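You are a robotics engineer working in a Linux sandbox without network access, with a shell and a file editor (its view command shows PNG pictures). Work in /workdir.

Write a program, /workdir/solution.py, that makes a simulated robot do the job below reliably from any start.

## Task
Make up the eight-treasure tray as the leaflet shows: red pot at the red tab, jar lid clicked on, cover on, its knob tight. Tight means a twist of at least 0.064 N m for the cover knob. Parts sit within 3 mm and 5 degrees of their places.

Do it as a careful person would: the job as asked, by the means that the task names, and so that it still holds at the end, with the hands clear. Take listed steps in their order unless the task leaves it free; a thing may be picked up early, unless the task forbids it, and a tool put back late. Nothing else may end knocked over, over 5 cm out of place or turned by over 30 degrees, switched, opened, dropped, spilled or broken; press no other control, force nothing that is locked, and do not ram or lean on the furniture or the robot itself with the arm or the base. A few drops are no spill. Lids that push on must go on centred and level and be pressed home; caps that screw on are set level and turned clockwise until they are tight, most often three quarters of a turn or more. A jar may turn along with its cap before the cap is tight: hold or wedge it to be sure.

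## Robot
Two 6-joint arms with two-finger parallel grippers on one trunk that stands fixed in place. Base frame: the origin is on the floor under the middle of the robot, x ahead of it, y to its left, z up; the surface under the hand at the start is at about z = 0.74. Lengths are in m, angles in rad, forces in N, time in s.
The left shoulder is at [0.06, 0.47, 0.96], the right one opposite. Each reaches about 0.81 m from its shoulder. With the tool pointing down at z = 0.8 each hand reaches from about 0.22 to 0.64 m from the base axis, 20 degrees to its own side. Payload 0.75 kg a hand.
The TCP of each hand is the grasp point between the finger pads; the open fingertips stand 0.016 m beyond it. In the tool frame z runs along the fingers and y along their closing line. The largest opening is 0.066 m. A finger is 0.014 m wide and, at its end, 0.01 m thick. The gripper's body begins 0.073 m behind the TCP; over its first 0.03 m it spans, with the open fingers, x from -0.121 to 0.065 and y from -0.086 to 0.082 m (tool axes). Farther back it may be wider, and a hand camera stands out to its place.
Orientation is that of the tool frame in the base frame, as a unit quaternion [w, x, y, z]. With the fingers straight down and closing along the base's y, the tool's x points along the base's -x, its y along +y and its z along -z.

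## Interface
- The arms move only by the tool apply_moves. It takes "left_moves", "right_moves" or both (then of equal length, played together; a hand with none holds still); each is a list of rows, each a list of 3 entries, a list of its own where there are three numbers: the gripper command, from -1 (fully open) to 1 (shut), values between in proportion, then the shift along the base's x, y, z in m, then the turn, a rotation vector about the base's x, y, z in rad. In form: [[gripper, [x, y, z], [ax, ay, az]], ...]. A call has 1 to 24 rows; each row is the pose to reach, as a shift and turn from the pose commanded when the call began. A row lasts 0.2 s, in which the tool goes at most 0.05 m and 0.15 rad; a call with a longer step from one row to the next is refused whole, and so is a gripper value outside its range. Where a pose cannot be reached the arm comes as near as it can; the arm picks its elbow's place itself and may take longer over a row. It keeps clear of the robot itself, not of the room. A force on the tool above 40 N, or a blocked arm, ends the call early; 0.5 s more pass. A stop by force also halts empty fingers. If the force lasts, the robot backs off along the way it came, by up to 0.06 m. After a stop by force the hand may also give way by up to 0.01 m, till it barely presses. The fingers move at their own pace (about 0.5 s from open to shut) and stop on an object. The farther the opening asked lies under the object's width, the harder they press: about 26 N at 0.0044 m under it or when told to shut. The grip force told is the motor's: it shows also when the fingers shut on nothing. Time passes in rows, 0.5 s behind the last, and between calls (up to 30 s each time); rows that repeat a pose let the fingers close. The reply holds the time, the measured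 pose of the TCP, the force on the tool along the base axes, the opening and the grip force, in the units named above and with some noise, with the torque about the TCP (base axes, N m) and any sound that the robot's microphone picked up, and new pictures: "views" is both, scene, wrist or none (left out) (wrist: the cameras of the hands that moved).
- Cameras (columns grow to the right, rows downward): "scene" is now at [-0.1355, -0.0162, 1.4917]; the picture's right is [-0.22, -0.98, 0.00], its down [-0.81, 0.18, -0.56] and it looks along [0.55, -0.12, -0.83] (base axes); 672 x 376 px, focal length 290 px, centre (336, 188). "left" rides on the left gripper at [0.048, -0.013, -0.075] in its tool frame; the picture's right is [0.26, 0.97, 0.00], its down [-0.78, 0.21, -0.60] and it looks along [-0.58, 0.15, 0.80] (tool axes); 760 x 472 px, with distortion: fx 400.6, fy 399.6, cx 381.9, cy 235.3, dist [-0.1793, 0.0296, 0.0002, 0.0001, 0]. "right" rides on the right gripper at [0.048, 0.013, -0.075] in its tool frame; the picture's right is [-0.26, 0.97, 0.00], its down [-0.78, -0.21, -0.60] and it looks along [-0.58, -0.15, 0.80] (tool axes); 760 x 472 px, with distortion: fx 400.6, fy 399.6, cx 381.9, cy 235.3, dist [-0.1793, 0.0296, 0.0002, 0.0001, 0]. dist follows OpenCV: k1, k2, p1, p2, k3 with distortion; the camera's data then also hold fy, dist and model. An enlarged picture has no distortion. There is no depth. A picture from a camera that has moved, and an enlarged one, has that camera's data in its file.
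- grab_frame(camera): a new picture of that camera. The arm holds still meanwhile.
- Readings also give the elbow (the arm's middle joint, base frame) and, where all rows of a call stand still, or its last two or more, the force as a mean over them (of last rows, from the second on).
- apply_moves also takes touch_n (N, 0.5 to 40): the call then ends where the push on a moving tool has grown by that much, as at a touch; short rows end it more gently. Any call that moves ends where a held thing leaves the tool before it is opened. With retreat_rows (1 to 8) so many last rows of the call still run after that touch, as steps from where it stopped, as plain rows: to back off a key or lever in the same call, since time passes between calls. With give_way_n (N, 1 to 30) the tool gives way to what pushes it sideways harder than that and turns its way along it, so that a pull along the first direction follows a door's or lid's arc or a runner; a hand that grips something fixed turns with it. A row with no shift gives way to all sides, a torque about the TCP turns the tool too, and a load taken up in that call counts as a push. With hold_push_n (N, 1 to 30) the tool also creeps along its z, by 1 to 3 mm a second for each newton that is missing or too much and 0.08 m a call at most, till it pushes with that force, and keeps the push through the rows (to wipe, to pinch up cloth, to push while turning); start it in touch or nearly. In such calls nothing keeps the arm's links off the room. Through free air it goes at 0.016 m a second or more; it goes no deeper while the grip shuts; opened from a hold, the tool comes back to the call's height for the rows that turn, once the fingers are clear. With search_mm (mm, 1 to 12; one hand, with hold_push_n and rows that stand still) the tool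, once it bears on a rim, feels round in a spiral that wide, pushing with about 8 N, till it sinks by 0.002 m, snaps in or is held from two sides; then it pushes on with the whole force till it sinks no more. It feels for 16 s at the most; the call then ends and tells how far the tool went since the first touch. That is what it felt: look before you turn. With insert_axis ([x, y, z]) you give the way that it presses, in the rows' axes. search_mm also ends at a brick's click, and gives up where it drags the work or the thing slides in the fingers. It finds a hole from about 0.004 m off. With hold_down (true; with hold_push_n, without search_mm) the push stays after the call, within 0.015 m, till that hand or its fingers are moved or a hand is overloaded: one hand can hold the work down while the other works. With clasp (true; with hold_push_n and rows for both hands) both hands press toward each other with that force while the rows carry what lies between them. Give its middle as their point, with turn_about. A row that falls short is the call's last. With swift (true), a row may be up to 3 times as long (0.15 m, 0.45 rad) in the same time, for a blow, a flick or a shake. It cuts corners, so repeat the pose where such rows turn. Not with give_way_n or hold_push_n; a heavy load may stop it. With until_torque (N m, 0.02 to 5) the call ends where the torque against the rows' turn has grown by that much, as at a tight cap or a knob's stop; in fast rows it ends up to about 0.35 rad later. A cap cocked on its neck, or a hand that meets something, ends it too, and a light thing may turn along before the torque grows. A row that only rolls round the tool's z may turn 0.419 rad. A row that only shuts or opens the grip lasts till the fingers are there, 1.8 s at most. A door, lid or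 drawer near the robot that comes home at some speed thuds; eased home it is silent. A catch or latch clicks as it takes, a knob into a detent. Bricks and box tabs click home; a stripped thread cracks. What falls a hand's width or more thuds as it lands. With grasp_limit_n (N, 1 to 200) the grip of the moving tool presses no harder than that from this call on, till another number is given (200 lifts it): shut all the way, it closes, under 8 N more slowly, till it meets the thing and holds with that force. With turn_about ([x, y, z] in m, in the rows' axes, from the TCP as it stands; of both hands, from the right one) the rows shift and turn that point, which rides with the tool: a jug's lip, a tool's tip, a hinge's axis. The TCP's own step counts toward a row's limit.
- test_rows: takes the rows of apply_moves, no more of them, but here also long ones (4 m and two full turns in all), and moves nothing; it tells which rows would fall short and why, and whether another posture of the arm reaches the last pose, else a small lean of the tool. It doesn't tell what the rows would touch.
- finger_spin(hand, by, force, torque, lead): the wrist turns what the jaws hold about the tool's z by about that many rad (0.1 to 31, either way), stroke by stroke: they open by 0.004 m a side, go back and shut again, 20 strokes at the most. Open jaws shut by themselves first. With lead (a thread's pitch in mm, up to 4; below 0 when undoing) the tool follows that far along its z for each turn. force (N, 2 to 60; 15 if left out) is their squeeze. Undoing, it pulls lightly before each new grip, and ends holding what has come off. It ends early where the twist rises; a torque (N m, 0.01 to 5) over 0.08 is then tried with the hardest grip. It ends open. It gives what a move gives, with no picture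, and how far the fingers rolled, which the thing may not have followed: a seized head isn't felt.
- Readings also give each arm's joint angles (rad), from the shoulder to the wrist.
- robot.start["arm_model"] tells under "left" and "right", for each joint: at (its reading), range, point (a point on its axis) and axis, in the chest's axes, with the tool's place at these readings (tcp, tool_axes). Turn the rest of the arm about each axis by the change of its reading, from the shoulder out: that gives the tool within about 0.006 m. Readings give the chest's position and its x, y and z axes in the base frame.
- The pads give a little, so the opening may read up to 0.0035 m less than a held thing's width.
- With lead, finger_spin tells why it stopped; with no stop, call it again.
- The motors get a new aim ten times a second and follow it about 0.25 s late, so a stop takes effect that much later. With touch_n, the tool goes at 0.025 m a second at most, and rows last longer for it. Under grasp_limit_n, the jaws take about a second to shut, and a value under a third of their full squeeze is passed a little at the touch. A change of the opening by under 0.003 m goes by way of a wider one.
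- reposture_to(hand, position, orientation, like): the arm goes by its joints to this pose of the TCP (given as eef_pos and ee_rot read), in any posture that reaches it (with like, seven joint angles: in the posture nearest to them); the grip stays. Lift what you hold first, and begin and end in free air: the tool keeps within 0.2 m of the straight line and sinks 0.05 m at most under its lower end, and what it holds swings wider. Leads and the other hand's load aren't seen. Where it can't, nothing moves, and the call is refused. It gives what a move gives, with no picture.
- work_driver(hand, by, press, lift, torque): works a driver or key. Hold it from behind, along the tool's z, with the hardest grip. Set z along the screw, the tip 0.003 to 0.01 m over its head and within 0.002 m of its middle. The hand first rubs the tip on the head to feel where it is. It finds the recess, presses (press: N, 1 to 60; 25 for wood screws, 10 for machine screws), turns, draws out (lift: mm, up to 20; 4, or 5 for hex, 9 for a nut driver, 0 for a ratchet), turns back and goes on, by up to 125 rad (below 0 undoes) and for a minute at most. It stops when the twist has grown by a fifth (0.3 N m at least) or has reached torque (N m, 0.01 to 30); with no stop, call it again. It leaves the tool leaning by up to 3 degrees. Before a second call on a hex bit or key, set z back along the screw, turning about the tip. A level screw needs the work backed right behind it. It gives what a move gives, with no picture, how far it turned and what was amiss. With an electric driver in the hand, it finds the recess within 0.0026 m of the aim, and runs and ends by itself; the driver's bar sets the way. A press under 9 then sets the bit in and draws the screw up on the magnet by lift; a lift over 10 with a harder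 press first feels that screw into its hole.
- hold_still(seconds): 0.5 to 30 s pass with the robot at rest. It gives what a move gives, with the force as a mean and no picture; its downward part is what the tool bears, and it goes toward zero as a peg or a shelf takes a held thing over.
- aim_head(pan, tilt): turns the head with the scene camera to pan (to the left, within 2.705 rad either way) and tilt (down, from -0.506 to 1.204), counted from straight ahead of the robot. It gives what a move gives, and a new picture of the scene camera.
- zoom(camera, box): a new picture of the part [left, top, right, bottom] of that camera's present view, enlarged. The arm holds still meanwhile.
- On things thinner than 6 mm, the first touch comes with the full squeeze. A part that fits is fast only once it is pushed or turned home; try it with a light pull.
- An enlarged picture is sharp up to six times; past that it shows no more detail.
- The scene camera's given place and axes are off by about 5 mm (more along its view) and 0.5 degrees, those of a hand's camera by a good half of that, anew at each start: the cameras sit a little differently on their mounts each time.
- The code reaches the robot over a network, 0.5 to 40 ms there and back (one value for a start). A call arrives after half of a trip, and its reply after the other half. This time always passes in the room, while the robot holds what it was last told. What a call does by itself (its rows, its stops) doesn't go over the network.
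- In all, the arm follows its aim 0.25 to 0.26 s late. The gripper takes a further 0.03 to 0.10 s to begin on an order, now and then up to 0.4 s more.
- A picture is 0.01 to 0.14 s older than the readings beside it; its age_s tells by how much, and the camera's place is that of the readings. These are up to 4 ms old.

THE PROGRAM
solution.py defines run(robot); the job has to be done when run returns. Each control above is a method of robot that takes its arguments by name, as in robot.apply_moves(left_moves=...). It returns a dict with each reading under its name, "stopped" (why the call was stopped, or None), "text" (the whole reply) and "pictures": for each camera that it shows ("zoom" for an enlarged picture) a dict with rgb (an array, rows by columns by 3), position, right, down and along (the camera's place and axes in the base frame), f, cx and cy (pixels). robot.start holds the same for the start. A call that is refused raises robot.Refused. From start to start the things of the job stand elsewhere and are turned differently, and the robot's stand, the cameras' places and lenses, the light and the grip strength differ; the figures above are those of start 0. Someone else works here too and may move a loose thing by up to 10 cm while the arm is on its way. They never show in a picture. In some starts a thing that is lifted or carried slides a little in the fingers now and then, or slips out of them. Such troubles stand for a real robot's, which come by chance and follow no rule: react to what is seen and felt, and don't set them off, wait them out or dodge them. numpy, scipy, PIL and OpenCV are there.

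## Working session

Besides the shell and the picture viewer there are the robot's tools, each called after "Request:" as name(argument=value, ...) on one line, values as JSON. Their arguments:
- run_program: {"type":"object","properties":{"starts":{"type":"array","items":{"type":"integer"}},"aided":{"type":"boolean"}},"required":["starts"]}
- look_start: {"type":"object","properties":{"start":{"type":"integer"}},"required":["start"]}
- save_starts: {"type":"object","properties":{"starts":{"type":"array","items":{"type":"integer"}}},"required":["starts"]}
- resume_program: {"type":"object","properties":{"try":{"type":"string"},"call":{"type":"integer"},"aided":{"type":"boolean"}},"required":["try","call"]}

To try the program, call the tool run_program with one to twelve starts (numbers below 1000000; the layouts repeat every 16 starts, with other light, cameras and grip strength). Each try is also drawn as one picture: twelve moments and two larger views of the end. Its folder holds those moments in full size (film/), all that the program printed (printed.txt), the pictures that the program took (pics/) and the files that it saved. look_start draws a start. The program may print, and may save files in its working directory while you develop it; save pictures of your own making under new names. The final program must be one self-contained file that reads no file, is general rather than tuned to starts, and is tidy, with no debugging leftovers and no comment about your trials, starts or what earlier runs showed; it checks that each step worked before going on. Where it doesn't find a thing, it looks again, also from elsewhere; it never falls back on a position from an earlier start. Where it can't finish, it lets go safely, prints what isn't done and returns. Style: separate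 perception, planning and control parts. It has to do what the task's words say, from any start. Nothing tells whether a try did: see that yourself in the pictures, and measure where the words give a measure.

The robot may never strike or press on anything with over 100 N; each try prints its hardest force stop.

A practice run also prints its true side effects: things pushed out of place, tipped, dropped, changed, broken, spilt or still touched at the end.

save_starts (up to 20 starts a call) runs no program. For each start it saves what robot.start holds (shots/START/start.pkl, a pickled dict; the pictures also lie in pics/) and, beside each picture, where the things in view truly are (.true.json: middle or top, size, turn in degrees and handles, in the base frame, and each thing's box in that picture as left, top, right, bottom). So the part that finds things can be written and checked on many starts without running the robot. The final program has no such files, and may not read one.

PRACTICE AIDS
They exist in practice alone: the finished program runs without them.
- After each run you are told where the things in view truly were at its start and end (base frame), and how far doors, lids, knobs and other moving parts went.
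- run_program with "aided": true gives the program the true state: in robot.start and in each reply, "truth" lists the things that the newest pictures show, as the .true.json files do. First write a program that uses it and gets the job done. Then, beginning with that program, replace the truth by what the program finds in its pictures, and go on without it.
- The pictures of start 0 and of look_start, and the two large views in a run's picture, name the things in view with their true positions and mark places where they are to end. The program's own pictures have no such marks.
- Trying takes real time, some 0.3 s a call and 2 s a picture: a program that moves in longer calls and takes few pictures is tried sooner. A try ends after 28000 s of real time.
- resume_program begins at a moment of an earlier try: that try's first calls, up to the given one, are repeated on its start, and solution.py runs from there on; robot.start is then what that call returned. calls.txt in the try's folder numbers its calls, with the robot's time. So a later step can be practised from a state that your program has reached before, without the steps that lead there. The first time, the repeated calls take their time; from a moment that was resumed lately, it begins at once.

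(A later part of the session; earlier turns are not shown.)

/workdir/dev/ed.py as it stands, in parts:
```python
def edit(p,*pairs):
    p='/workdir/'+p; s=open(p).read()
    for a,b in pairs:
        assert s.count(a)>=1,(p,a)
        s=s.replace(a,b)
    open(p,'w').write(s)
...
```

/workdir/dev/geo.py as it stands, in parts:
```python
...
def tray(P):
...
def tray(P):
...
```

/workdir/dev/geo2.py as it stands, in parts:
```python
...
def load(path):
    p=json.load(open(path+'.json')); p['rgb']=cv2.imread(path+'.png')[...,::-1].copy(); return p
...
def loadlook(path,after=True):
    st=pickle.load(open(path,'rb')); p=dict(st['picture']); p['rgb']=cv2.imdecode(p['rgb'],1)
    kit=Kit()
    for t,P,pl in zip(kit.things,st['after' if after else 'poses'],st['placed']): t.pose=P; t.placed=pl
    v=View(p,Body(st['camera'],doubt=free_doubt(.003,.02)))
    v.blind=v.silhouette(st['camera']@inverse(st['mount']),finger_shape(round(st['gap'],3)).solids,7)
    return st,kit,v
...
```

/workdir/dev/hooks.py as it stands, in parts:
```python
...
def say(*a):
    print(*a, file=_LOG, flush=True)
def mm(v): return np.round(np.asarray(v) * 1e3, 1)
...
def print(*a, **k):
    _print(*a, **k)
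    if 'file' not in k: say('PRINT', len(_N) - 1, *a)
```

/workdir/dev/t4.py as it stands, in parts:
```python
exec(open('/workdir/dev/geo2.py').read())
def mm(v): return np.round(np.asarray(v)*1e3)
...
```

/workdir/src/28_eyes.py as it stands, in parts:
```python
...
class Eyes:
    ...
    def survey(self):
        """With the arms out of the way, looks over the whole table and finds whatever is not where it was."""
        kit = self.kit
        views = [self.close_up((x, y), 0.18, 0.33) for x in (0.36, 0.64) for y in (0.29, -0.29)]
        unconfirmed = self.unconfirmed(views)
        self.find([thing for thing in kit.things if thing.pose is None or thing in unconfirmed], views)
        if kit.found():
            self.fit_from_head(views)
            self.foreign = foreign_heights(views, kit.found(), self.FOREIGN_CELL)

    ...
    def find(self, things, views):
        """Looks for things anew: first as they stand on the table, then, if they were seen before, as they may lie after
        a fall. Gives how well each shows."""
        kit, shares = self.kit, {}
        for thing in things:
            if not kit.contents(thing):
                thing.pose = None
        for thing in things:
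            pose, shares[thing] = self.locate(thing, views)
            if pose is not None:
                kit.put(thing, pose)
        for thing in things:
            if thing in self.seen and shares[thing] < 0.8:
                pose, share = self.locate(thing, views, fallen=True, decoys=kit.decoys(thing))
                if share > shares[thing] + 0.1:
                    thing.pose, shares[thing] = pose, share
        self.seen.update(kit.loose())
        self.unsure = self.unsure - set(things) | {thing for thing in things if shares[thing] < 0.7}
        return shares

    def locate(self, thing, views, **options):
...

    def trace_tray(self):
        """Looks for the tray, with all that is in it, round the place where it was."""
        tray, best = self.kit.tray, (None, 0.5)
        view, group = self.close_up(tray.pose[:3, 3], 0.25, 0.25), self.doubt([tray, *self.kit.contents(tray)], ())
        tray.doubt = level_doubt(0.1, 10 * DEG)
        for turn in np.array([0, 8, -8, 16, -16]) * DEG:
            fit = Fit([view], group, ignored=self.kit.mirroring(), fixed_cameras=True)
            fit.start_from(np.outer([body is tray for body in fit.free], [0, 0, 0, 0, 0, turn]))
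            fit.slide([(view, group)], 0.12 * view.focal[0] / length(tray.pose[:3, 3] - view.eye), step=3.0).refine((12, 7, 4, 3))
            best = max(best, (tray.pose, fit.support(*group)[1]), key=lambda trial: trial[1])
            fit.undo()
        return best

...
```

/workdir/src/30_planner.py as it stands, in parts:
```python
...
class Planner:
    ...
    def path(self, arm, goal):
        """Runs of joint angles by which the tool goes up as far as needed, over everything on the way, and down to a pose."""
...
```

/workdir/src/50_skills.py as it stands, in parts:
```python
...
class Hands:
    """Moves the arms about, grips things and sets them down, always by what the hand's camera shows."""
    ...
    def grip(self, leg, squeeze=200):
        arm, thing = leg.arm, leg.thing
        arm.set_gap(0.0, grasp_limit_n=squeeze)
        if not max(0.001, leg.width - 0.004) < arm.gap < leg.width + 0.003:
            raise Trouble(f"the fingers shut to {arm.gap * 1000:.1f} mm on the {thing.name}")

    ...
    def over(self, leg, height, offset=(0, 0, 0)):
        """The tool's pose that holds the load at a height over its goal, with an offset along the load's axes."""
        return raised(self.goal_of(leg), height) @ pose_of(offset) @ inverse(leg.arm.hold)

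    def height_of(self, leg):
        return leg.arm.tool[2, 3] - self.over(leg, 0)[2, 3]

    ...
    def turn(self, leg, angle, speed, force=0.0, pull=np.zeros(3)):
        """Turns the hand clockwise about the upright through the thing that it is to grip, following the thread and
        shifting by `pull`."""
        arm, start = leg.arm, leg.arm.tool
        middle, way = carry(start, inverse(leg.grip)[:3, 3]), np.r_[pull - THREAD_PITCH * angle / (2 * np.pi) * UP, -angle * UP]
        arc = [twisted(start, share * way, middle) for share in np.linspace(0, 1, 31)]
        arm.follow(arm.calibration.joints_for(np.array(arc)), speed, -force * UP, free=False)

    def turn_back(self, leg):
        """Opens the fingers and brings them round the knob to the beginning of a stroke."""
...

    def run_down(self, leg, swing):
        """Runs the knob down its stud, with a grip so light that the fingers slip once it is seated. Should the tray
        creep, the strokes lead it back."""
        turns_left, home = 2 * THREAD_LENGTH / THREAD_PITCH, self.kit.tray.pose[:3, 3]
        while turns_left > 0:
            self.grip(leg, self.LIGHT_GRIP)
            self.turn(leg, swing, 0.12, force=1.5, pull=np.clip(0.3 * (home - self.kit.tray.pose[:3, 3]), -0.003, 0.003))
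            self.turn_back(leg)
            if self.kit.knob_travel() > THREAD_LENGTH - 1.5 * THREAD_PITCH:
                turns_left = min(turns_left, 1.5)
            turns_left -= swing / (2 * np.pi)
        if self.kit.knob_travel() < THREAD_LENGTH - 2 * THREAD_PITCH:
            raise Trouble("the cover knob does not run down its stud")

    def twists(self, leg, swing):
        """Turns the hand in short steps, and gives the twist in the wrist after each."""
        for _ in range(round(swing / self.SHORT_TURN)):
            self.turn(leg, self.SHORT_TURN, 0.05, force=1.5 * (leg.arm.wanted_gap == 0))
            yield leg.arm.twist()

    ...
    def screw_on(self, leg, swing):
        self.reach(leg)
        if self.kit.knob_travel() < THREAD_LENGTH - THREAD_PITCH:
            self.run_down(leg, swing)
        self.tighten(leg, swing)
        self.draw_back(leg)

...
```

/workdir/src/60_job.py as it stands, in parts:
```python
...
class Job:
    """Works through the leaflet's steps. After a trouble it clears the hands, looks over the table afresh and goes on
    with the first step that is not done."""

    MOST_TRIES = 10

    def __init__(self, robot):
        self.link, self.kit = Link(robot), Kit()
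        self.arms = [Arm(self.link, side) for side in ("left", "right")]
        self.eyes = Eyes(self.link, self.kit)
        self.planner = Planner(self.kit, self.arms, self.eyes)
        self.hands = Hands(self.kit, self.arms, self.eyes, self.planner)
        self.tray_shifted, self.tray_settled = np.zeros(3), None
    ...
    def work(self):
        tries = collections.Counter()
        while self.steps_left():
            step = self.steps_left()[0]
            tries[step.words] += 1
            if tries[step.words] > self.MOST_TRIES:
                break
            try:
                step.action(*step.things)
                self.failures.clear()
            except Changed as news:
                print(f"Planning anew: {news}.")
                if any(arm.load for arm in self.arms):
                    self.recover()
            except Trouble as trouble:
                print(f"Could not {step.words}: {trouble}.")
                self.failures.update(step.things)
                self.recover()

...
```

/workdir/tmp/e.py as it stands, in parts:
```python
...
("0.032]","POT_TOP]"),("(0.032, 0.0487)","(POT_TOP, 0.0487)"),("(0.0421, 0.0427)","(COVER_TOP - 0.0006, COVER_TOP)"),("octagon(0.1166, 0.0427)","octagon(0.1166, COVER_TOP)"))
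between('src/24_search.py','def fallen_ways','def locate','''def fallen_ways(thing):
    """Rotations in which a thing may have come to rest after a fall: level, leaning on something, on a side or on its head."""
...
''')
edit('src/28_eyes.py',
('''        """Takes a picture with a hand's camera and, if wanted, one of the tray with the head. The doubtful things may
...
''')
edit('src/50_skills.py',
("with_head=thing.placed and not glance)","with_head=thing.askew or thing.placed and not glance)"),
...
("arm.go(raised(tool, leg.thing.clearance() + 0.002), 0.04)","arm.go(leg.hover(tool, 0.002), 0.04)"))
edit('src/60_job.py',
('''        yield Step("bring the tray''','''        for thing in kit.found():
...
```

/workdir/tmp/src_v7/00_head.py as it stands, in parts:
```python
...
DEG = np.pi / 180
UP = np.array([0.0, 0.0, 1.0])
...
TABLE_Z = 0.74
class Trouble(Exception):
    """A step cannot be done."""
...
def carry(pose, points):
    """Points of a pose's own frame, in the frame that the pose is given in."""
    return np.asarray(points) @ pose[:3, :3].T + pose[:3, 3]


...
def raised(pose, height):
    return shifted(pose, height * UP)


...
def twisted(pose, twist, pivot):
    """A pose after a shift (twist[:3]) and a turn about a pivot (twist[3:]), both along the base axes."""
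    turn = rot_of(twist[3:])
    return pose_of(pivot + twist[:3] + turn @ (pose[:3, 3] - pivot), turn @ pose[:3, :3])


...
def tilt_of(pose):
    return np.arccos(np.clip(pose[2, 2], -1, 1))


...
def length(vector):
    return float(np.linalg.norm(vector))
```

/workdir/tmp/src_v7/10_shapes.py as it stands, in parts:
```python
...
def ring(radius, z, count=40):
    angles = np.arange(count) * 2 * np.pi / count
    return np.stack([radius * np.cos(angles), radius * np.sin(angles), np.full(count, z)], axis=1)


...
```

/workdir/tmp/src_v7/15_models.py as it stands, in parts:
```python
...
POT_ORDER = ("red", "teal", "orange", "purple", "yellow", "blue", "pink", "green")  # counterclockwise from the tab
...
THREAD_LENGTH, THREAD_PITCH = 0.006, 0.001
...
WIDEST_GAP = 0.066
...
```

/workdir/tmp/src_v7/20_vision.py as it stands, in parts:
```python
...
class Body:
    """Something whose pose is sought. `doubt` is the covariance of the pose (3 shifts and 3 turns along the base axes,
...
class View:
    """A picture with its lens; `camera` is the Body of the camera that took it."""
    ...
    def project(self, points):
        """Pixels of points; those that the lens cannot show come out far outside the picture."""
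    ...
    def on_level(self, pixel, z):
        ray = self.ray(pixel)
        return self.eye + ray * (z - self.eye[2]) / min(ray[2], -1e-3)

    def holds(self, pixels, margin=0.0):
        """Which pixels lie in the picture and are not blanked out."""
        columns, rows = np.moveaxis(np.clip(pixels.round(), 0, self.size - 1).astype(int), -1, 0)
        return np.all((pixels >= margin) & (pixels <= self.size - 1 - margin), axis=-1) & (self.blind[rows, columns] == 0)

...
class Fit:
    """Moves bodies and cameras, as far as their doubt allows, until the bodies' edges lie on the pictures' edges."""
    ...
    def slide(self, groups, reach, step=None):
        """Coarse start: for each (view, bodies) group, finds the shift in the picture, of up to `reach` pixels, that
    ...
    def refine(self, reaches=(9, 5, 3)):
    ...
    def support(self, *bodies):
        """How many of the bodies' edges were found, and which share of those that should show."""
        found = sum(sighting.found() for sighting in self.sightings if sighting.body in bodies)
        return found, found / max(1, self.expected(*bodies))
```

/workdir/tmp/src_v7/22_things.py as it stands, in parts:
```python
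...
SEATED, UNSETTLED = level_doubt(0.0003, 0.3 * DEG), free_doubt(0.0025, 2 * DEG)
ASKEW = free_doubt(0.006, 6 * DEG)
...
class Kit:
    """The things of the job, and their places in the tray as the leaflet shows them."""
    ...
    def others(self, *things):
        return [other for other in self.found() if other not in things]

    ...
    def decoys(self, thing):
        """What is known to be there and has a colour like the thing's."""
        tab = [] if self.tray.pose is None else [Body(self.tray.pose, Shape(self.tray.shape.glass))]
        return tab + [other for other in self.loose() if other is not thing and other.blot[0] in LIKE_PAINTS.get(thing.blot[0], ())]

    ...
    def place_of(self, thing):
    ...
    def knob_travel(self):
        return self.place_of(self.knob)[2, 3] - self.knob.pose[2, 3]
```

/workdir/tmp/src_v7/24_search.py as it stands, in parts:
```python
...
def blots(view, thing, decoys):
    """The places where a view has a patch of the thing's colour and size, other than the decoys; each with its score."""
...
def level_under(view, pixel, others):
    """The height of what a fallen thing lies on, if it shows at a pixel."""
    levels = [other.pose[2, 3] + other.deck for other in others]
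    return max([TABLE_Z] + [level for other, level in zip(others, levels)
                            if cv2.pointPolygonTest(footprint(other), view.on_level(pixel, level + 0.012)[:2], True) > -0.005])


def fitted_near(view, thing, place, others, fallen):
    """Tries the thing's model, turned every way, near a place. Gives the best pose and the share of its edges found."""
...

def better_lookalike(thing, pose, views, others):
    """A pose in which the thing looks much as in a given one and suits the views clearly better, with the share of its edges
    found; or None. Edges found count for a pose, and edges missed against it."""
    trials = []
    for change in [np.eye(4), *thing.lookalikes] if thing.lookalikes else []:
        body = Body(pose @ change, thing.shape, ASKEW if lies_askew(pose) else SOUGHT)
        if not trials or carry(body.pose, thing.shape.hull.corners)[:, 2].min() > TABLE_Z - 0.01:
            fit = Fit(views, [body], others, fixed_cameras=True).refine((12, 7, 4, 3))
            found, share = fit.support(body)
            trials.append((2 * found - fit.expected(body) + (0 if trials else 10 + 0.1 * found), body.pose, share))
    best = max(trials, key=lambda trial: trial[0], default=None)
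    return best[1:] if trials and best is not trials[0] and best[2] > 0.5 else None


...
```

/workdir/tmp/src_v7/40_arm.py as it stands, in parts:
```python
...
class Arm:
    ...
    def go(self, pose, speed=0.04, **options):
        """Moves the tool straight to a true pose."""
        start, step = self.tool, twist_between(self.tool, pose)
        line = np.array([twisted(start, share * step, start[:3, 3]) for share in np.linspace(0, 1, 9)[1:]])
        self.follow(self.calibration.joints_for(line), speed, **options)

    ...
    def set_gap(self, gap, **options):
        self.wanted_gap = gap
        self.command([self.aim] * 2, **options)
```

```bash
cd /workdir; export OMP_NUM_THREADS=1 OPENBLAS_NUM_THREADS=1; python3 - <<'E'
import sys; sys.path.insert(0,'dev'); from ed import *
s=open('src/50_skills.py').read()
a=s.index("    def run_down"); b=s.index("    def twists")
s=s[:a]+'''    def run_down(self, leg, swing):
        """Runs the knob down its stud until a whole turn brings it hardly any lower. The grip is so light that the fingers
        slip once it is seated. Should the tray creep, the strokes lead it back."""
        strokes, home = round(2 * np.pi / swing), self.kit.tray.pose[:3, 3]
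        travels = collections.deque([-np.inf], maxlen=strokes + 1)
        for _ in range(strokes * round(2 * THREAD_LENGTH / THREAD_PITCH)):
            self.grip(leg, self.LIGHT_GRIP)
            self.turn(leg, swing, 0.12, force=1.5, pull=np.clip(0.3 * (home - self.kit.tray.pose[:3, 3]), -0.003, 0.003))
            self.turn_back(leg)
            travels.append(self.kit.knob_travel())
            if THREAD_LENGTH - 2 * THREAD_PITCH < travels[-1] < travels[0] + 0.4 * THREAD_PITCH:
                return
        raise Trouble("the cover knob does not run down its stud")

'''+s[b:]
open('src/50_skills.py','w').write(s)
edit('src/50_skills.py',('''        if self.kit.knob_travel() < THREAD_LENGTH - THREAD_PITCH:
            self.run_down(leg, swing)
''','''        self.run_down(leg, swing)
'''))
edit('src/60_job.py',("            if tries[step.words] > self.MOST_TRIES:","            if tries[step.words] > self.MOST_TRIES or any(self.failures[thing] > self.MOST_FAILURES for thing in step.things):"),("    MOST_TRIES = 10","    MOST_TRIES, MOST_FAILURES = 10, 3"))
edit('src/24_search.py',('''def better_lookalike(''','''def fitted_at(thing, pose, views, others):
    """Fits the thing's model from a given pose. Gives the pose found and the share of its edges found."""
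    body = Body(pose, thing.shape, UNSETTLED)
    found, share = Fit(views, [body], others, fixed_cameras=True).refine((7, 4, 3)).support(body)
    return body.pose, share * (found >= 30)


def better_lookalike('''))
edit('src/28_eyes.py',('''            if thing in self.seen and shares[thing] < 0.8:
                pose, share = self.locate(thing, views, fallen=True, decoys=kit.decoys(thing))
                if share > shares[thing] + 0.1:
                    thing.pose, shares[thing] = pose, share
''','''            if thing in self.seen and shares[thing] < 0.8:
                pose, share = self.locate_fallen(thing, views)
                if share > shares[thing] + 0.1:
                    thing.pose, shares[thing] = pose, share
'''),('''    def trace_tray(self):''','''    def locate_fallen(self, thing, views):
        """A fallen thing may lie anywhere, and may even have dropped into its own place."""
        kit, trials = self.kit, [self.locate(thing, views, fallen=True, decoys=self.kit.decoys(thing))]
        if kit.tray.pose is not None:
            trials.append(fitted_at(thing, kit.place_of(thing), views, kit.others(thing)))
        return max(trials, key=lambda trial: trial[1])

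    def trace_tray(self):'''))
E
cat > dev/t7.py <<'E'
"""share of each thing at its place, placed or not, in saved looks/surveys"""
exec(open('/workdir/dev/geo2.py').read())
for n in range(113,131):
    st,kit,v=loadlook(f'runs/029_start119/look{n:03d}.pkl'); P,s=fitted_at(kit.cover,kit.place_of(kit.cover),[v],kit.others(kit.cover)); print('%.2f'%s,end=' ')
print()
for f in sorted(glob.glob('runs/028_start*/survey*.pkl'))[::2]:
    st=pickle.load(open(f,'rb')); kit=Kit()
    for t,P,pl in zip(kit.things,st['poses'],st['placed']): t.pose,t.placed=P,pl
    if kit.tray.pose is None: continue
    head=Body(st['head'][0]); vs=[View(dict(z,rgb=cv2.imdecode(z['rgb'],1)),head) for z in st['zooms'][:4]]
    nxt=next((t for t in kit.sequence if not t.placed),None); last=[t for t in kit.sequence if t.placed][-1]
    print(f[14:-4].replace('/survey',':'),*['%s%s %.2f'%(t.name[:3] if t is not kit.knob else 'kno','+' if t.placed else '-',fitted_at(t,kit.place_of(t),vs,kit.others(t))[1]) for t in (kit.jar,kit.lid,last,nxt) if t],end=' | ')
E
python3 dev/t7.py
```

```text
0.73 0.74 0.81 0.98 0.72 0.94 0.77 0.75 0.88 0.57 0.00 0.77 0.90 0.94 0.00 0.00 0.00 0.00 
100:398 see+ 0.00 jar+ 0.84 pur+ 1.00 yel- 0.28 | 100:406 see+ 0.00 jar+ 0.83 pur+ 1.00 yel- 0.26 | 100:470 see+ 0.00 jar+ 0.86 pur+ 0.99 yel- 0.25 | 100:693 see+ 0.00 jar+ 0.72 gre+ 0.59 cov- 0.34 | 100:823 see+ 0.00 jar+ 0.65 cov+ 0.90 kno- 0.00 | 100:866 see+ 0.00 jar+ 0.63 cov+ 0.90 kno- 0.00 | 100:913 see+ 0.00 jar+ 0.63 cov+ 0.90 kno- 0.00 | 56:425 see+ 0.00 jar+ 0.84 yel+ 0.98 blu- 0.00 | 56:691 see+ 0.00 jar+ 0.72 cov+ 0.83 kno- 0.00 | 59:294 see+ 0.00 jar+ 0.74 yel+ 1.00 blu- 0.00 | 59:429 see+ 0.00 jar+ 0.65 gre+ 0.78 cov- 0.29 | 59:515 see+ 0.00 jar+ 0.67 gre+ 0.79 cov- 0.28 | 59:659 see+ 0.00 jar+ 0.81 gre+ 0.93 cov-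 0.30 | 71:461 see+ 0.00 jar+ 0.89 gre+ 0.86 cov- 0.29 | 71:535 see+ 0.00 jar+ 0.87 gre+ 0.86 cov- 0.30 | 71:609 see+ 0.00 jar+ 0.89 gre+ 0.87 cov- 0.30 | 71:683 see+ 0.00 jar+ 0.88 gre+ 0.86 cov- 0.30 | 71:757 see+ 0.00 jar+ 0.89 gre+ 0.87 cov- 0.30 | 71:831 see+ 0.00 jar+ 0.89 gre+ 0.88 cov- 0.31 | 73:473 see+ 0.00 jar+ 0.84 gre+ 0.90 cov- 0.34 | 73:547 see+ 0.00 jar+ 0.83 gre+ 0.89 cov- 0.35 | 73:621 see+ 0.00 jar+ 0.84 gre+ 0.90 cov- 0.34 | 73:695 see+ 0.00 jar+ 0.86 gre+ 0.90 cov- 0.36 | 73:769 see+ 0.00 jar+ 0.85 gre+ 0.90 cov- 0.35 | 73:810 see+ 0.00 jar+ 0.84 gre+ 0.90 cov- 0.34 | 81:451 see+ 0.00 jar+ 0.83 gre+ 0.95 cov- 0.26 | 81:524 see+ 0.00 jar+ 0.76 cov+ 0.81 kno- 0.00 | 81:544 see+ 0.00 jar+ 0.77 cov+ 0.81 kno- 0.00 | 81:564 see+ 0.00 jar+ 0.79 cov+ 0.82 kno- 0.00 | 81:580 see+ 0.00 jar+ 0.77 cov+ 0.81 kno- 0.00 | 81:600 see+ 0.00 jar+ 0.77 cov+ 0.82 kno- 0.00 | 
```

```bash
cd /workdir; cat dev/xd.py; grep -h "held thing left" runs/0*/printed.txt | sed -e 's/Could not //; s/in its place: the//; s/arm was stopped: stopped in//; s/: the held.*//' | cut -c1-60 | awk '{print $3,$4,$(NF-2)}' | sort | uniq -c | sort -rn | awk '{printf "%s:%s-%s-r%s ",$1,$2,$3,$4}'
```

```text
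# ---- drop campaign (development only) ----
_RNG = [None]; _DROPPED = set(); _ARMED = [None]
SPARED = {'seed jar', 'tray', 'jar lid'} | {c + ' pot' for c in POT_ORDER}
_travel = Hands.travel
def travel(self, arm, pose):
    if _RNG[0] is None: _RNG[0] = np.random.default_rng(int(abs(self.kit.tray.pose[0, 3]) * 1e7) if self.kit.tray.pose is not None else 1) if arm.load else None
    if arm.load and arm.load.name not in _DROPPED | SPARED and length((pose - arm.tool)[:2, 3]) > 0.08: _ARMED[0] = arm
    try: _travel(self, arm, pose)
    finally: _ARMED[0] = None
Hands.travel = travel
_call2 = Link.call
def call(self, control, **a):
    arm = _ARMED[0]
    if arm and control == 'apply_moves':
        key = arm.side + '_moves'; rows = a[key]
        if length(rows[-1][1][:2]) > 0.05 and len(rows) > 5:
            k = int(_RNG[0].integers(1, len(rows) - 1)); _DROPPED.add(arm.load.name); _ARMED[0] = None
            g = float(np.clip(1 - 2 * (arm.gap + 0.012) / WIDEST_GAP, -1, 1))
            a[key] = rows[:k] + [[g, *r[1:]] for r in rows[k:k + 3]]; a[key] += [[g, *a[key][-1][1:]]] * (len(a[key]) < 24)
            _call2(self, control, **a)
            r = _call2(self, control, views='none', **{key: [[1.0, [0, 0, 0], [0, 0, 0]]] * 2})
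            say('DROP', arm.load.name, 'row', k, 'of', len(rows), 'at', show(arm.tool @ arm.hold), self.sounds[-2:])
            return dict(r, stopped='dropped on purpose')
    return _call2(self, control, **a)
Link.call = call
_sv2 = Eyes.survey
def survey(self):
    shots = []; cu = self.close_up
    before = dict(poses=[t.pose for t in self.kit.things], placed=[t.placed for t in self.kit.things], head=(self.head.pose, self.head.doubt, {k: (v if k != 'rgb' else v.shape) for k, v in self.head_picture.items()}))
    _PICS.clear(); _sv2(self)
    enc = lambda p: {k: (v if k != 'rgb' else cv2.imencode('.png', v)[1]) for k, v in p.items()}
    truth = {t['name']: t for p in _PICS for t in p[1] or []}
    pickle.dump(dict(before, zooms=[enc(p[0]['zoom']) for p in _PICS], truth=list(truth.values()), after=[t.pose for t in self.kit.things]), open('survey%d.pkl' % (len(_N) - 1), 'wb'))
Eyes.survey = survey
1:yellow-pot-r3 1:yellow-pot-r2 1:tray-within-r3 1:seed-jar-r3 1:red-pot-r2 1:red-pot-r1 1:purple-pot-r2 1:purple-pot-r10 1:orange-pot-r6 1:orange-pot-r4 1:orange-pot-r24 1:orange-pot-r2 1:left-row-r2 1:jar-lid-r7 1:hands:-the-r3 1:green-pot-r3 1:green-pot-r2 1:green-pot-r1 1:cover-upright:-r4 1:cover-right-r3 1:cover-left-r12 1:cover-left-r1 1:cover-knob-r3 1:blue-pot-r3 1:blue-pot-r2 
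```

```bash
cd /workdir; export OMP_NUM_THREADS=1 OPENBLAS_NUM_THREADS=1; cat > dev/t8.py <<'E'
exec(open('/workdir/dev/geo2.py').read())
import time
rng=np.random.default_rng(0)
for f in ['028_start100/survey823','028_start56/survey691','028_start81/survey524']:
    st=pickle.load(open(f'runs/{f}.pkl','rb')); kit=Kit()
    for t,P,pl in zip(kit.things,st['poses'],st['placed']): t.pose,t.placed=P,pl
    head=Body(st['head'][0]); vs=[View(dict(z,rgb=cv2.imdecode(z['rgb'],1)),head) for z in st['zooms'][:4]]
    c=kit.cover; true=c.pose; c.placed=False; c.pose=None; others=kit.others(c)
    view=max(vs,key=lambda v:v.holds(v.project(carry(true,ring(.116,.04,16)))).mean())
    u=view.project(carry(true,.044*UP)); L=sorted(blots(view,c,kit.decoys(c)),key=lambda l:-l[0])[:6]
    print(f,'leads',[(round(float(s),2),round(length(view.project(p+.044*UP)-u))) for s,p in L],'level',level_under(view,u,others))
    for off in (0,.01,.02):
        place=view.on_level(u,TABLE_Z+.044)-.044*UP+off*ring(1,0,8)[rng.integers(8)]
        t0=time.time(); P,s=fitted_near(view,c,place,others,True); print('  near',off,'%.2f'%s,P is not None and (1e3*(P-true)[:3,3]).round(),'%.1fs'%(time.time()-t0),end='')
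    print()
    for off,tilt in ((.005,3),(.01,6),(.02,9),(.03,12)):
        out=[]
        for k in range(5):
            d=ring(1,0,16)[rng.integers(16)]; P0=twisted(true,np.r_[off*d+.006*tilt/6*UP,tilt*DEG*np.cross(UP,d)+rng.normal()*.05*UP],true[:3,3])
            out.append('%.2f'%fitted_at(c,P0,vs,others)[1])
            b=Body(P0,c.shape,ASKEW); fit=Fit(vs,[b],others,fixed_cameras=True); fit.slide([(v,[b]) for v in vs],25,step=2.0).refine((20,12,7,4,3)); out[-1]+='/%.2f'%fit.support(b)[1]
        print('  at',off,tilt,*out)
E
python3 dev/t8.py
```

```text
028_start100/survey823 leads [(0.53, 175), (0.53, 126), (0.35, 21), (0.35, 45), (0.34, 116), (0.34, 111)] level 0.806004320138919
  near 0 0.91 [ 1.  0. -0.] 2.7s  near 0.01 0.44 [-20.  -4.  11.] 2.3s  near 0.02 0.49 [-12.  -1.   1.] 3.0s
  at 0.005 3 0.90/0.90 0.55/0.90 0.49/0.90 0.90/0.90 0.90/0.90
  at 0.01 6 0.48/0.90 0.33/0.92 0.38/0.90 0.35/0.90 0.36/0.90
  at 0.02 9 0.27/0.40 0.28/0.39 0.24/0.33 0.35/0.45 0.30/0.39
  at 0.03 12 0.11/0.33 0.24/0.53 0.12/0.66 0.19/0.44 0.11/0.31
028_start56/survey691 leads [(0.55, 199), (0.53, 194), (0.53, 151), (0.52, 119), (0.51, 218), (0.48, 559)] level 0.8060093158864194
  near 0 0.75 [-2. -1.  2.] 2.1s  near 0.01 0.76 [-1. -1.  1.] 2.1s  near 0.02 0.56 [-20.   6.  26.] 2.2s
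  at 0.005 3 0.85/0.83 0.83/0.83 0.82/0.83 0.81/0.83 0.83/0.83
  at 0.01 6 0.37/0.83 0.36/0.83 0.37/0.83 0.37/0.83 0.35/0.83
  at 0.02 9 0.29/0.39 0.18/0.37 0.17/0.83 0.18/0.83 0.34/0.36
  at 0.03 12 0.14/0.38 0.12/0.37 0.11/0.37 0.31/0.42 0.21/0.36
028_start81/survey524 leads [(0.56, 213), (0.53, 142), (0.52, 135), (0.52, 199), (0.48, 528), (0.46, 227)] level 0.8060066676694695
  near 0 0.41 [-7.  0.  2.] 2.2s  near 0.01 0.40 [-13.   4.   9.] 2.2s  near 0.02 0.41 [ 5. -5.  0.] 2.4s
  at 0.005 3 0.81/0.81 0.51/0.82 0.82/0.81 0.82/0.81 0.46/0.82
  at 0.01 6 0.37/0.81 0.39/0.46 0.42/0.81 0.32/0.82 0.35/0.82
  at 0.02 9 0.21/0.36 0.29/0.81 0.20/0.41 0.23/0.42 0.22/0.42
  at 0.03 12 0.13/0.40 0.12/0.46 0.12/0.28 0.20/0.28 0.12/0.82
```

```bash
cd /workdir; export OMP_NUM_THREADS=1 OPENBLAS_NUM_THREADS=1; python3 - <<'E'
import sys; sys.path.insert(0,'dev'); from ed import *
s=open('src/24_search.py').read()
a=s.index("def fitted_at"); b=s.index("def better_lookalike")
s=s[:a]+'''def fitted_round(thing, pose, views, others):
    """Tries the thing's model in a pose, and leaning out of it to all sides. Gives the best pose and the share of its edges found."""
    best = (None, 0.0)
    for aside in [np.zeros(3), *ring(0.02, 0, 8)]:
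        leaning = np.r_[aside + 0.4 * length(aside) * UP, 8 * np.cross(UP, aside)]
        body = Body(twisted(pose, leaning, pose[:3, 3]), thing.shape, ASKEW)
        fit = Fit(views, [body], others, fixed_cameras=True).slide([(view, [body]) for view in views], 25, step=2.0)
        found, share = fit.refine((20, 12, 7, 4, 3)).support(body)
        if found >= 30 and share > best[1] + 0.03:
            best = (body.pose, share)
    return best


'''+s[b:]
open('src/24_search.py','w').write(s)
edit('src/28_eyes.py',("fitted_at(","fitted_round("),("may even have dropped into its own place","may also have dropped into its own place or nearly so"))
s=open('dev/t8.py').read(); s=s[:s.index("    u=view")]+'''    for off,tilt in ((0,0),(.01,6),(.02,9),(.03,12),(.02,3)):
        out=[]
        for k in range(4):
            d=ring(1,0,16)[rng.integers(16)]; P0=twisted(true,-np.r_[off*d+.006*tilt/6*UP,tilt*DEG*np.cross(UP,d)+rng.normal()*.05*UP],true[:3,3])
            t0=time.time(); P,s=fitted_round(c,P0,vs,others); out.append('%.2f'%s)
        print('  at',off,tilt,*out,'%.1fs'%(time.time()-t0),end='')
    print()
'''
open('dev/t8.py','w').write(s)
s=open('dev/t7.py').read().replace('fitted_at','fitted_round').replace('[::2]','[::5]').replace('(kit.jar,kit.lid,last,nxt)','(last,nxt)').replace('range(113,131)','range(113,123)'); open('dev/t7.py','w').write(s)
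E
python3 dev/t7.py > tmp/o.txt & python3 dev/t8.py; wait; cat tmp/o.txt
```

```text
  at 0 0 0.90 0.90 0.90 0.90 3.5s  at 0.01 6 0.90 0.90 0.90 0.90 3.8s  at 0.02 9 0.90 0.90 0.90 0.90 3.1s  at 0.03 12 0.90 0.90 0.90 0.90 3.3s  at 0.02 3 0.90 0.90 0.90 0.90 4.0s
  at 0 0 0.83 0.83 0.83 0.83 4.5s  at 0.01 6 0.83 0.83 0.83 0.83 3.3s  at 0.02 9 0.83 0.83 0.83 0.83 3.9s  at 0.03 12 0.83 0.83 0.83 0.83 3.5s  at 0.02 3 0.83 0.83 0.83 0.83 2.8s
  at 0 0 0.82 0.81 0.81 0.81 2.5s  at 0.01 6 0.81 0.81 0.82 0.81 2.9s  at 0.02 9 0.81 0.82 0.81 0.81 2.9s  at 0.03 12 0.85 0.81 0.82 0.81 2.6s  at 0.02 3 0.81 0.81 0.81 0.82 2.8s
0.73 0.74 0.80 0.97 0.83 0.94 0.86 0.79 0.92 0.51 
100:398 pur+ 1.00 yel- 0.55 | 100:474 pur+ 1.00 yel- 0.39 | 100:866 cov+ 0.90 kno- 0.81 | 56:258 ora+ 0.96 pur- 0.00 | 59:471 gre+ 0.79 cov- 0.39 | 71:461 gre+ 0.86 cov- 0.39 | 71:646 gre+ 0.87 cov- 0.38 | 71:831 gre+ 0.87 cov- 0.47 | 73:510 gre+ 0.90 cov- 0.50 | 73:695 gre+ 0.90 cov- 0.45 | 81:544 cov+ 0.82 kno- 0.13 | 81:596 cov+ 0.82 kno- 0.15 | 
```

```bash
cd /workdir; export OMP_NUM_THREADS=1 OPENBLAS_NUM_THREADS=1; cat > dev/t9.py <<'E'
exec(open('/workdir/dev/geo2.py').read())
for f in ['028_start100/survey866','028_start100/survey823','028_start56/survey691']:
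    st=pickle.load(open(f'runs/{f}.pkl','rb')); kit=Kit()
    for t,P,pl in zip(kit.things,st['poses'],st['placed']): t.pose,t.placed=P,pl
    head=Body(st['head'][0]); vs=[View(dict(z,rgb=cv2.imdecode(z['rgb'],1)),head) for z in st['zooms'][:4]]
    P,s=fitted_round(kit.knob,kit.place_of(kit.knob),vs,kit.others(kit.knob)); print(s,P is not None and (P[:3,3],tilt_of(P)/DEG),kit.place_of(kit.knob)[:3,3])
for r,ns in (('029_start117',range(1,400)),):
    out=[]
    for f in sorted(glob.glob(f'runs/{r}/look*.pkl'))[::4]:
        st,kit,v=loadlook(f); nxt=next((t for t in kit.sequence if not t.placed),None)
        if nxt is None or st['load'] or not v.holds(v.project(kit.place_of(nxt)[None,:3,3]))[0]: continue
        out.append('%s %.2f'%(nxt.name[:8],fitted_round(nxt,kit.place_of(nxt),[v],kit.others(nxt))[1]))
    print(out)
E
python3 dev/t9.py
```

```text
0.8073394495412844 (array([0.59, 0.05, 0.83]), np.float64(11.92004765364201)) [0.58 0.11 0.81]
0.8165137614678899 (array([0.59, 0.05, 0.83]), np.float64(12.026453652866723)) [0.58 0.11 0.81]
0.8653846153846154 (array([ 0.51, -0.06,  0.83]), np.float64(3.3728138299429684)) [ 0.51 -0.03  0.81]
['teal pot 0.00', 'green po 0.00']
```

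```bash
cd /workdir; export OMP_NUM_THREADS=1 OPENBLAS_NUM_THREADS=1; python3 - <<'E'
import sys; sys.path.insert(0,'dev'); from ed import *
edit('src/24_search.py',("        if found >= 30 and share > best[1] + 0.03:","        if found >= 30 and share > best[1] + 0.03 and length((body.pose - pose)[:3, 3]) < 0.04:"))
s=open('src/28_eyes.py').read()
a=s.index("        kit, trials = self.kit, [self.locate"); b=s.index("    def trace_tray")
s=s[:a]+'''        kit = self.kit
        anywhere = self.locate(thing, views, fallen=True, decoys=kit.decoys(thing))
        if anywhere[1] > 0.8 or kit.tray.pose is None:
            return anywhere
        return max(anywhere, fitted_round(thing, kit.place_of(thing), views, kit.others(thing)), key=lambda trial: trial[1])

'''+s[b:]
open('src/28_eyes.py','w').write(s)
s=open('dev/xd.py').read()
open('dev/xv.py','w').write('\n'+s[s.index('_sv2 ='):])
open('dev/xl.py','w').write('''
# ---- late drop campaign (development only) ----
_RNG = [None]; _TODO = set()
_li = Hands.lower_in
def lower_in(self, leg):
    if _RNG[0] is None:
        r = _RNG[0] = np.random.default_rng(int(abs(self.kit.tray.pose[0, 3]) * 1e7))
        _TODO.update(['cover', 'cover knob', POT_ORDER[r.integers(8)] + ' pot'] + ['jar lid'] * (r.random() < 0.6) + ['seed jar'] * (r.random() < 0.3))
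    r, arm = _RNG[0], leg.arm
    if leg.thing.name not in _TODO: return _li(self, leg)
    _TODO.discard(leg.thing.name)
    off = r.uniform(0, 0.025 if leg.thing is self.kit.cover else 0.006 if leg.thing is self.kit.jar else 0.012) * ring(1, 0, 16)[r.integers(16)]
    arm.go(self.over(leg, leg.thing.depth + r.uniform(0.010, 0.025), off))
    say('DROP', leg.thing.name, 'off', mm(off), 'h', mm(self.height_of(leg)))
    arm.set_gap(min(WIDEST_GAP, arm.gap + 0.012)); arm.set_gap(min(WIDEST_GAP, arm.gap + 0.004)); arm.go(raised(arm.tool, 0.05), 0.1); arm.set_gap(0.0)
    raise Trouble('dropped on purpose')
Hands.lower_in = lower_in
''')
E
python3 dev/lk.py 029_start119 39 >/dev/null; dev/mk.sh dev/hooks.py dev/xv.py dev/xl.py
```

```text
built
```

View /workdir/tmp/a.png

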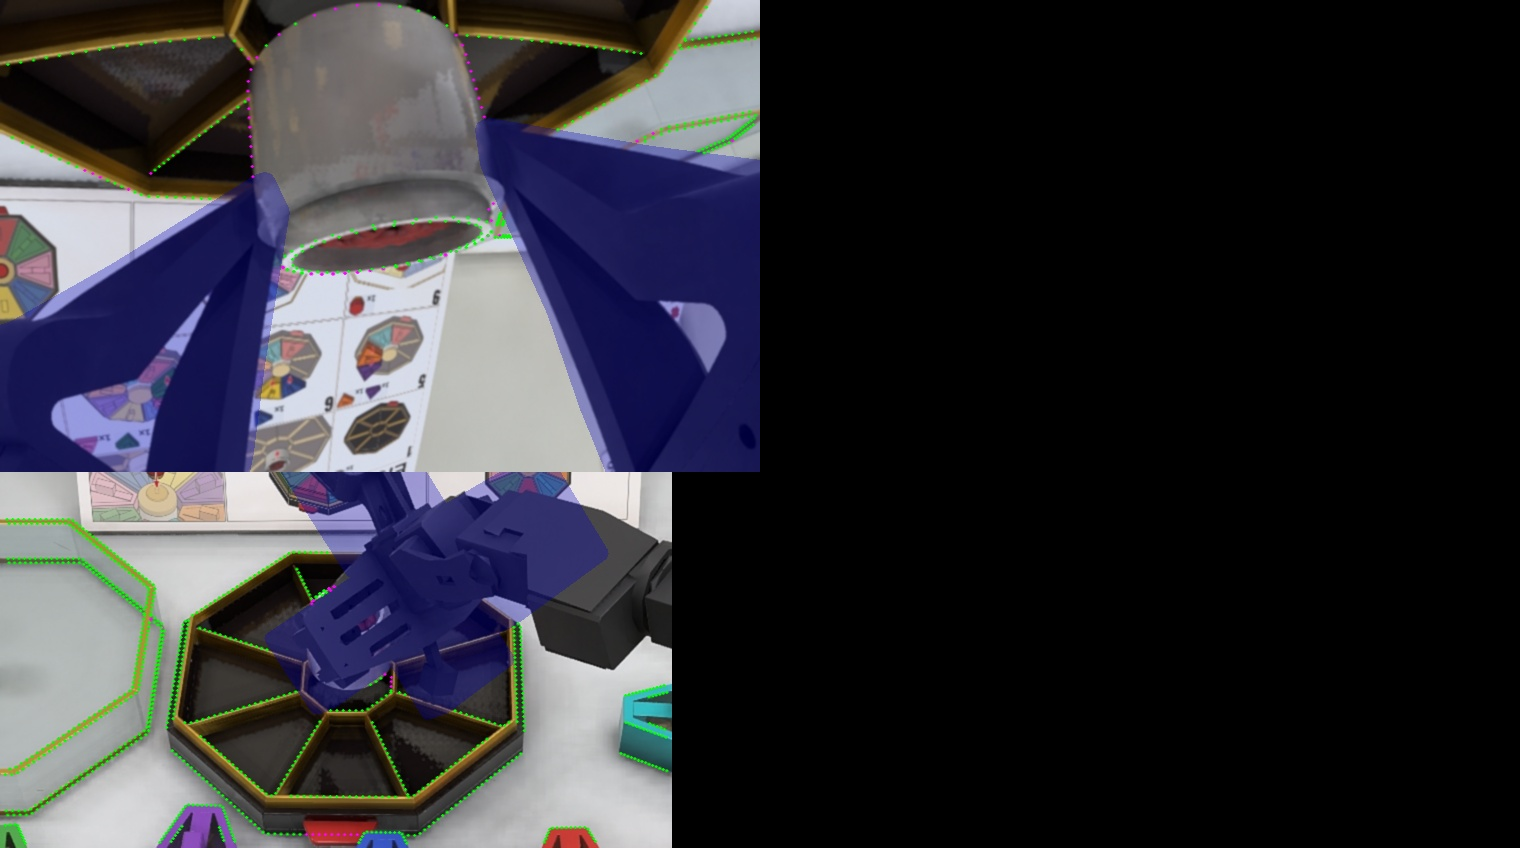

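Request:
run_program(starts=[135,130,131,134,138,140], aided=true)

```text
start 135: the simulator could not run this start; take another

start 130: the simulator could not run this start; take another

start 131: the simulator could not run this start; take another

start 134: the simulator could not run this start; take another

start 138: the simulator could not run this start; take another

start 140: the simulator could not run this start; take another
```

```bash
cd /workdir; ls runs | tail -8; ls runs/030* 2>/dev/null | head; free -g | head -2; ps aux --sort=-%cpu | head -4 | cut -c1-150
```

```text
028_start73
028_start81
029_start113
029_start116
029_start117
029_start119
029_start121
029_start125
               total        used        free      shared  buff/cache   available
Mem:               3           0           3           0           0           3
USER       PID %CPU %MEM    VSZ   RSS TTY      STAT START   TIME COMMAND
root         1  0.5  0.3  69144 13912 ?        S<Ll 16:35   1:46 /process_api --firecracker-init --addr 0.0.0.0:2024 --max-ws-buffer-size 32768 --bloc
root      3038  0.3  0.0      0     0 ?        I    17:50   1:02 [kdamond.0]
```

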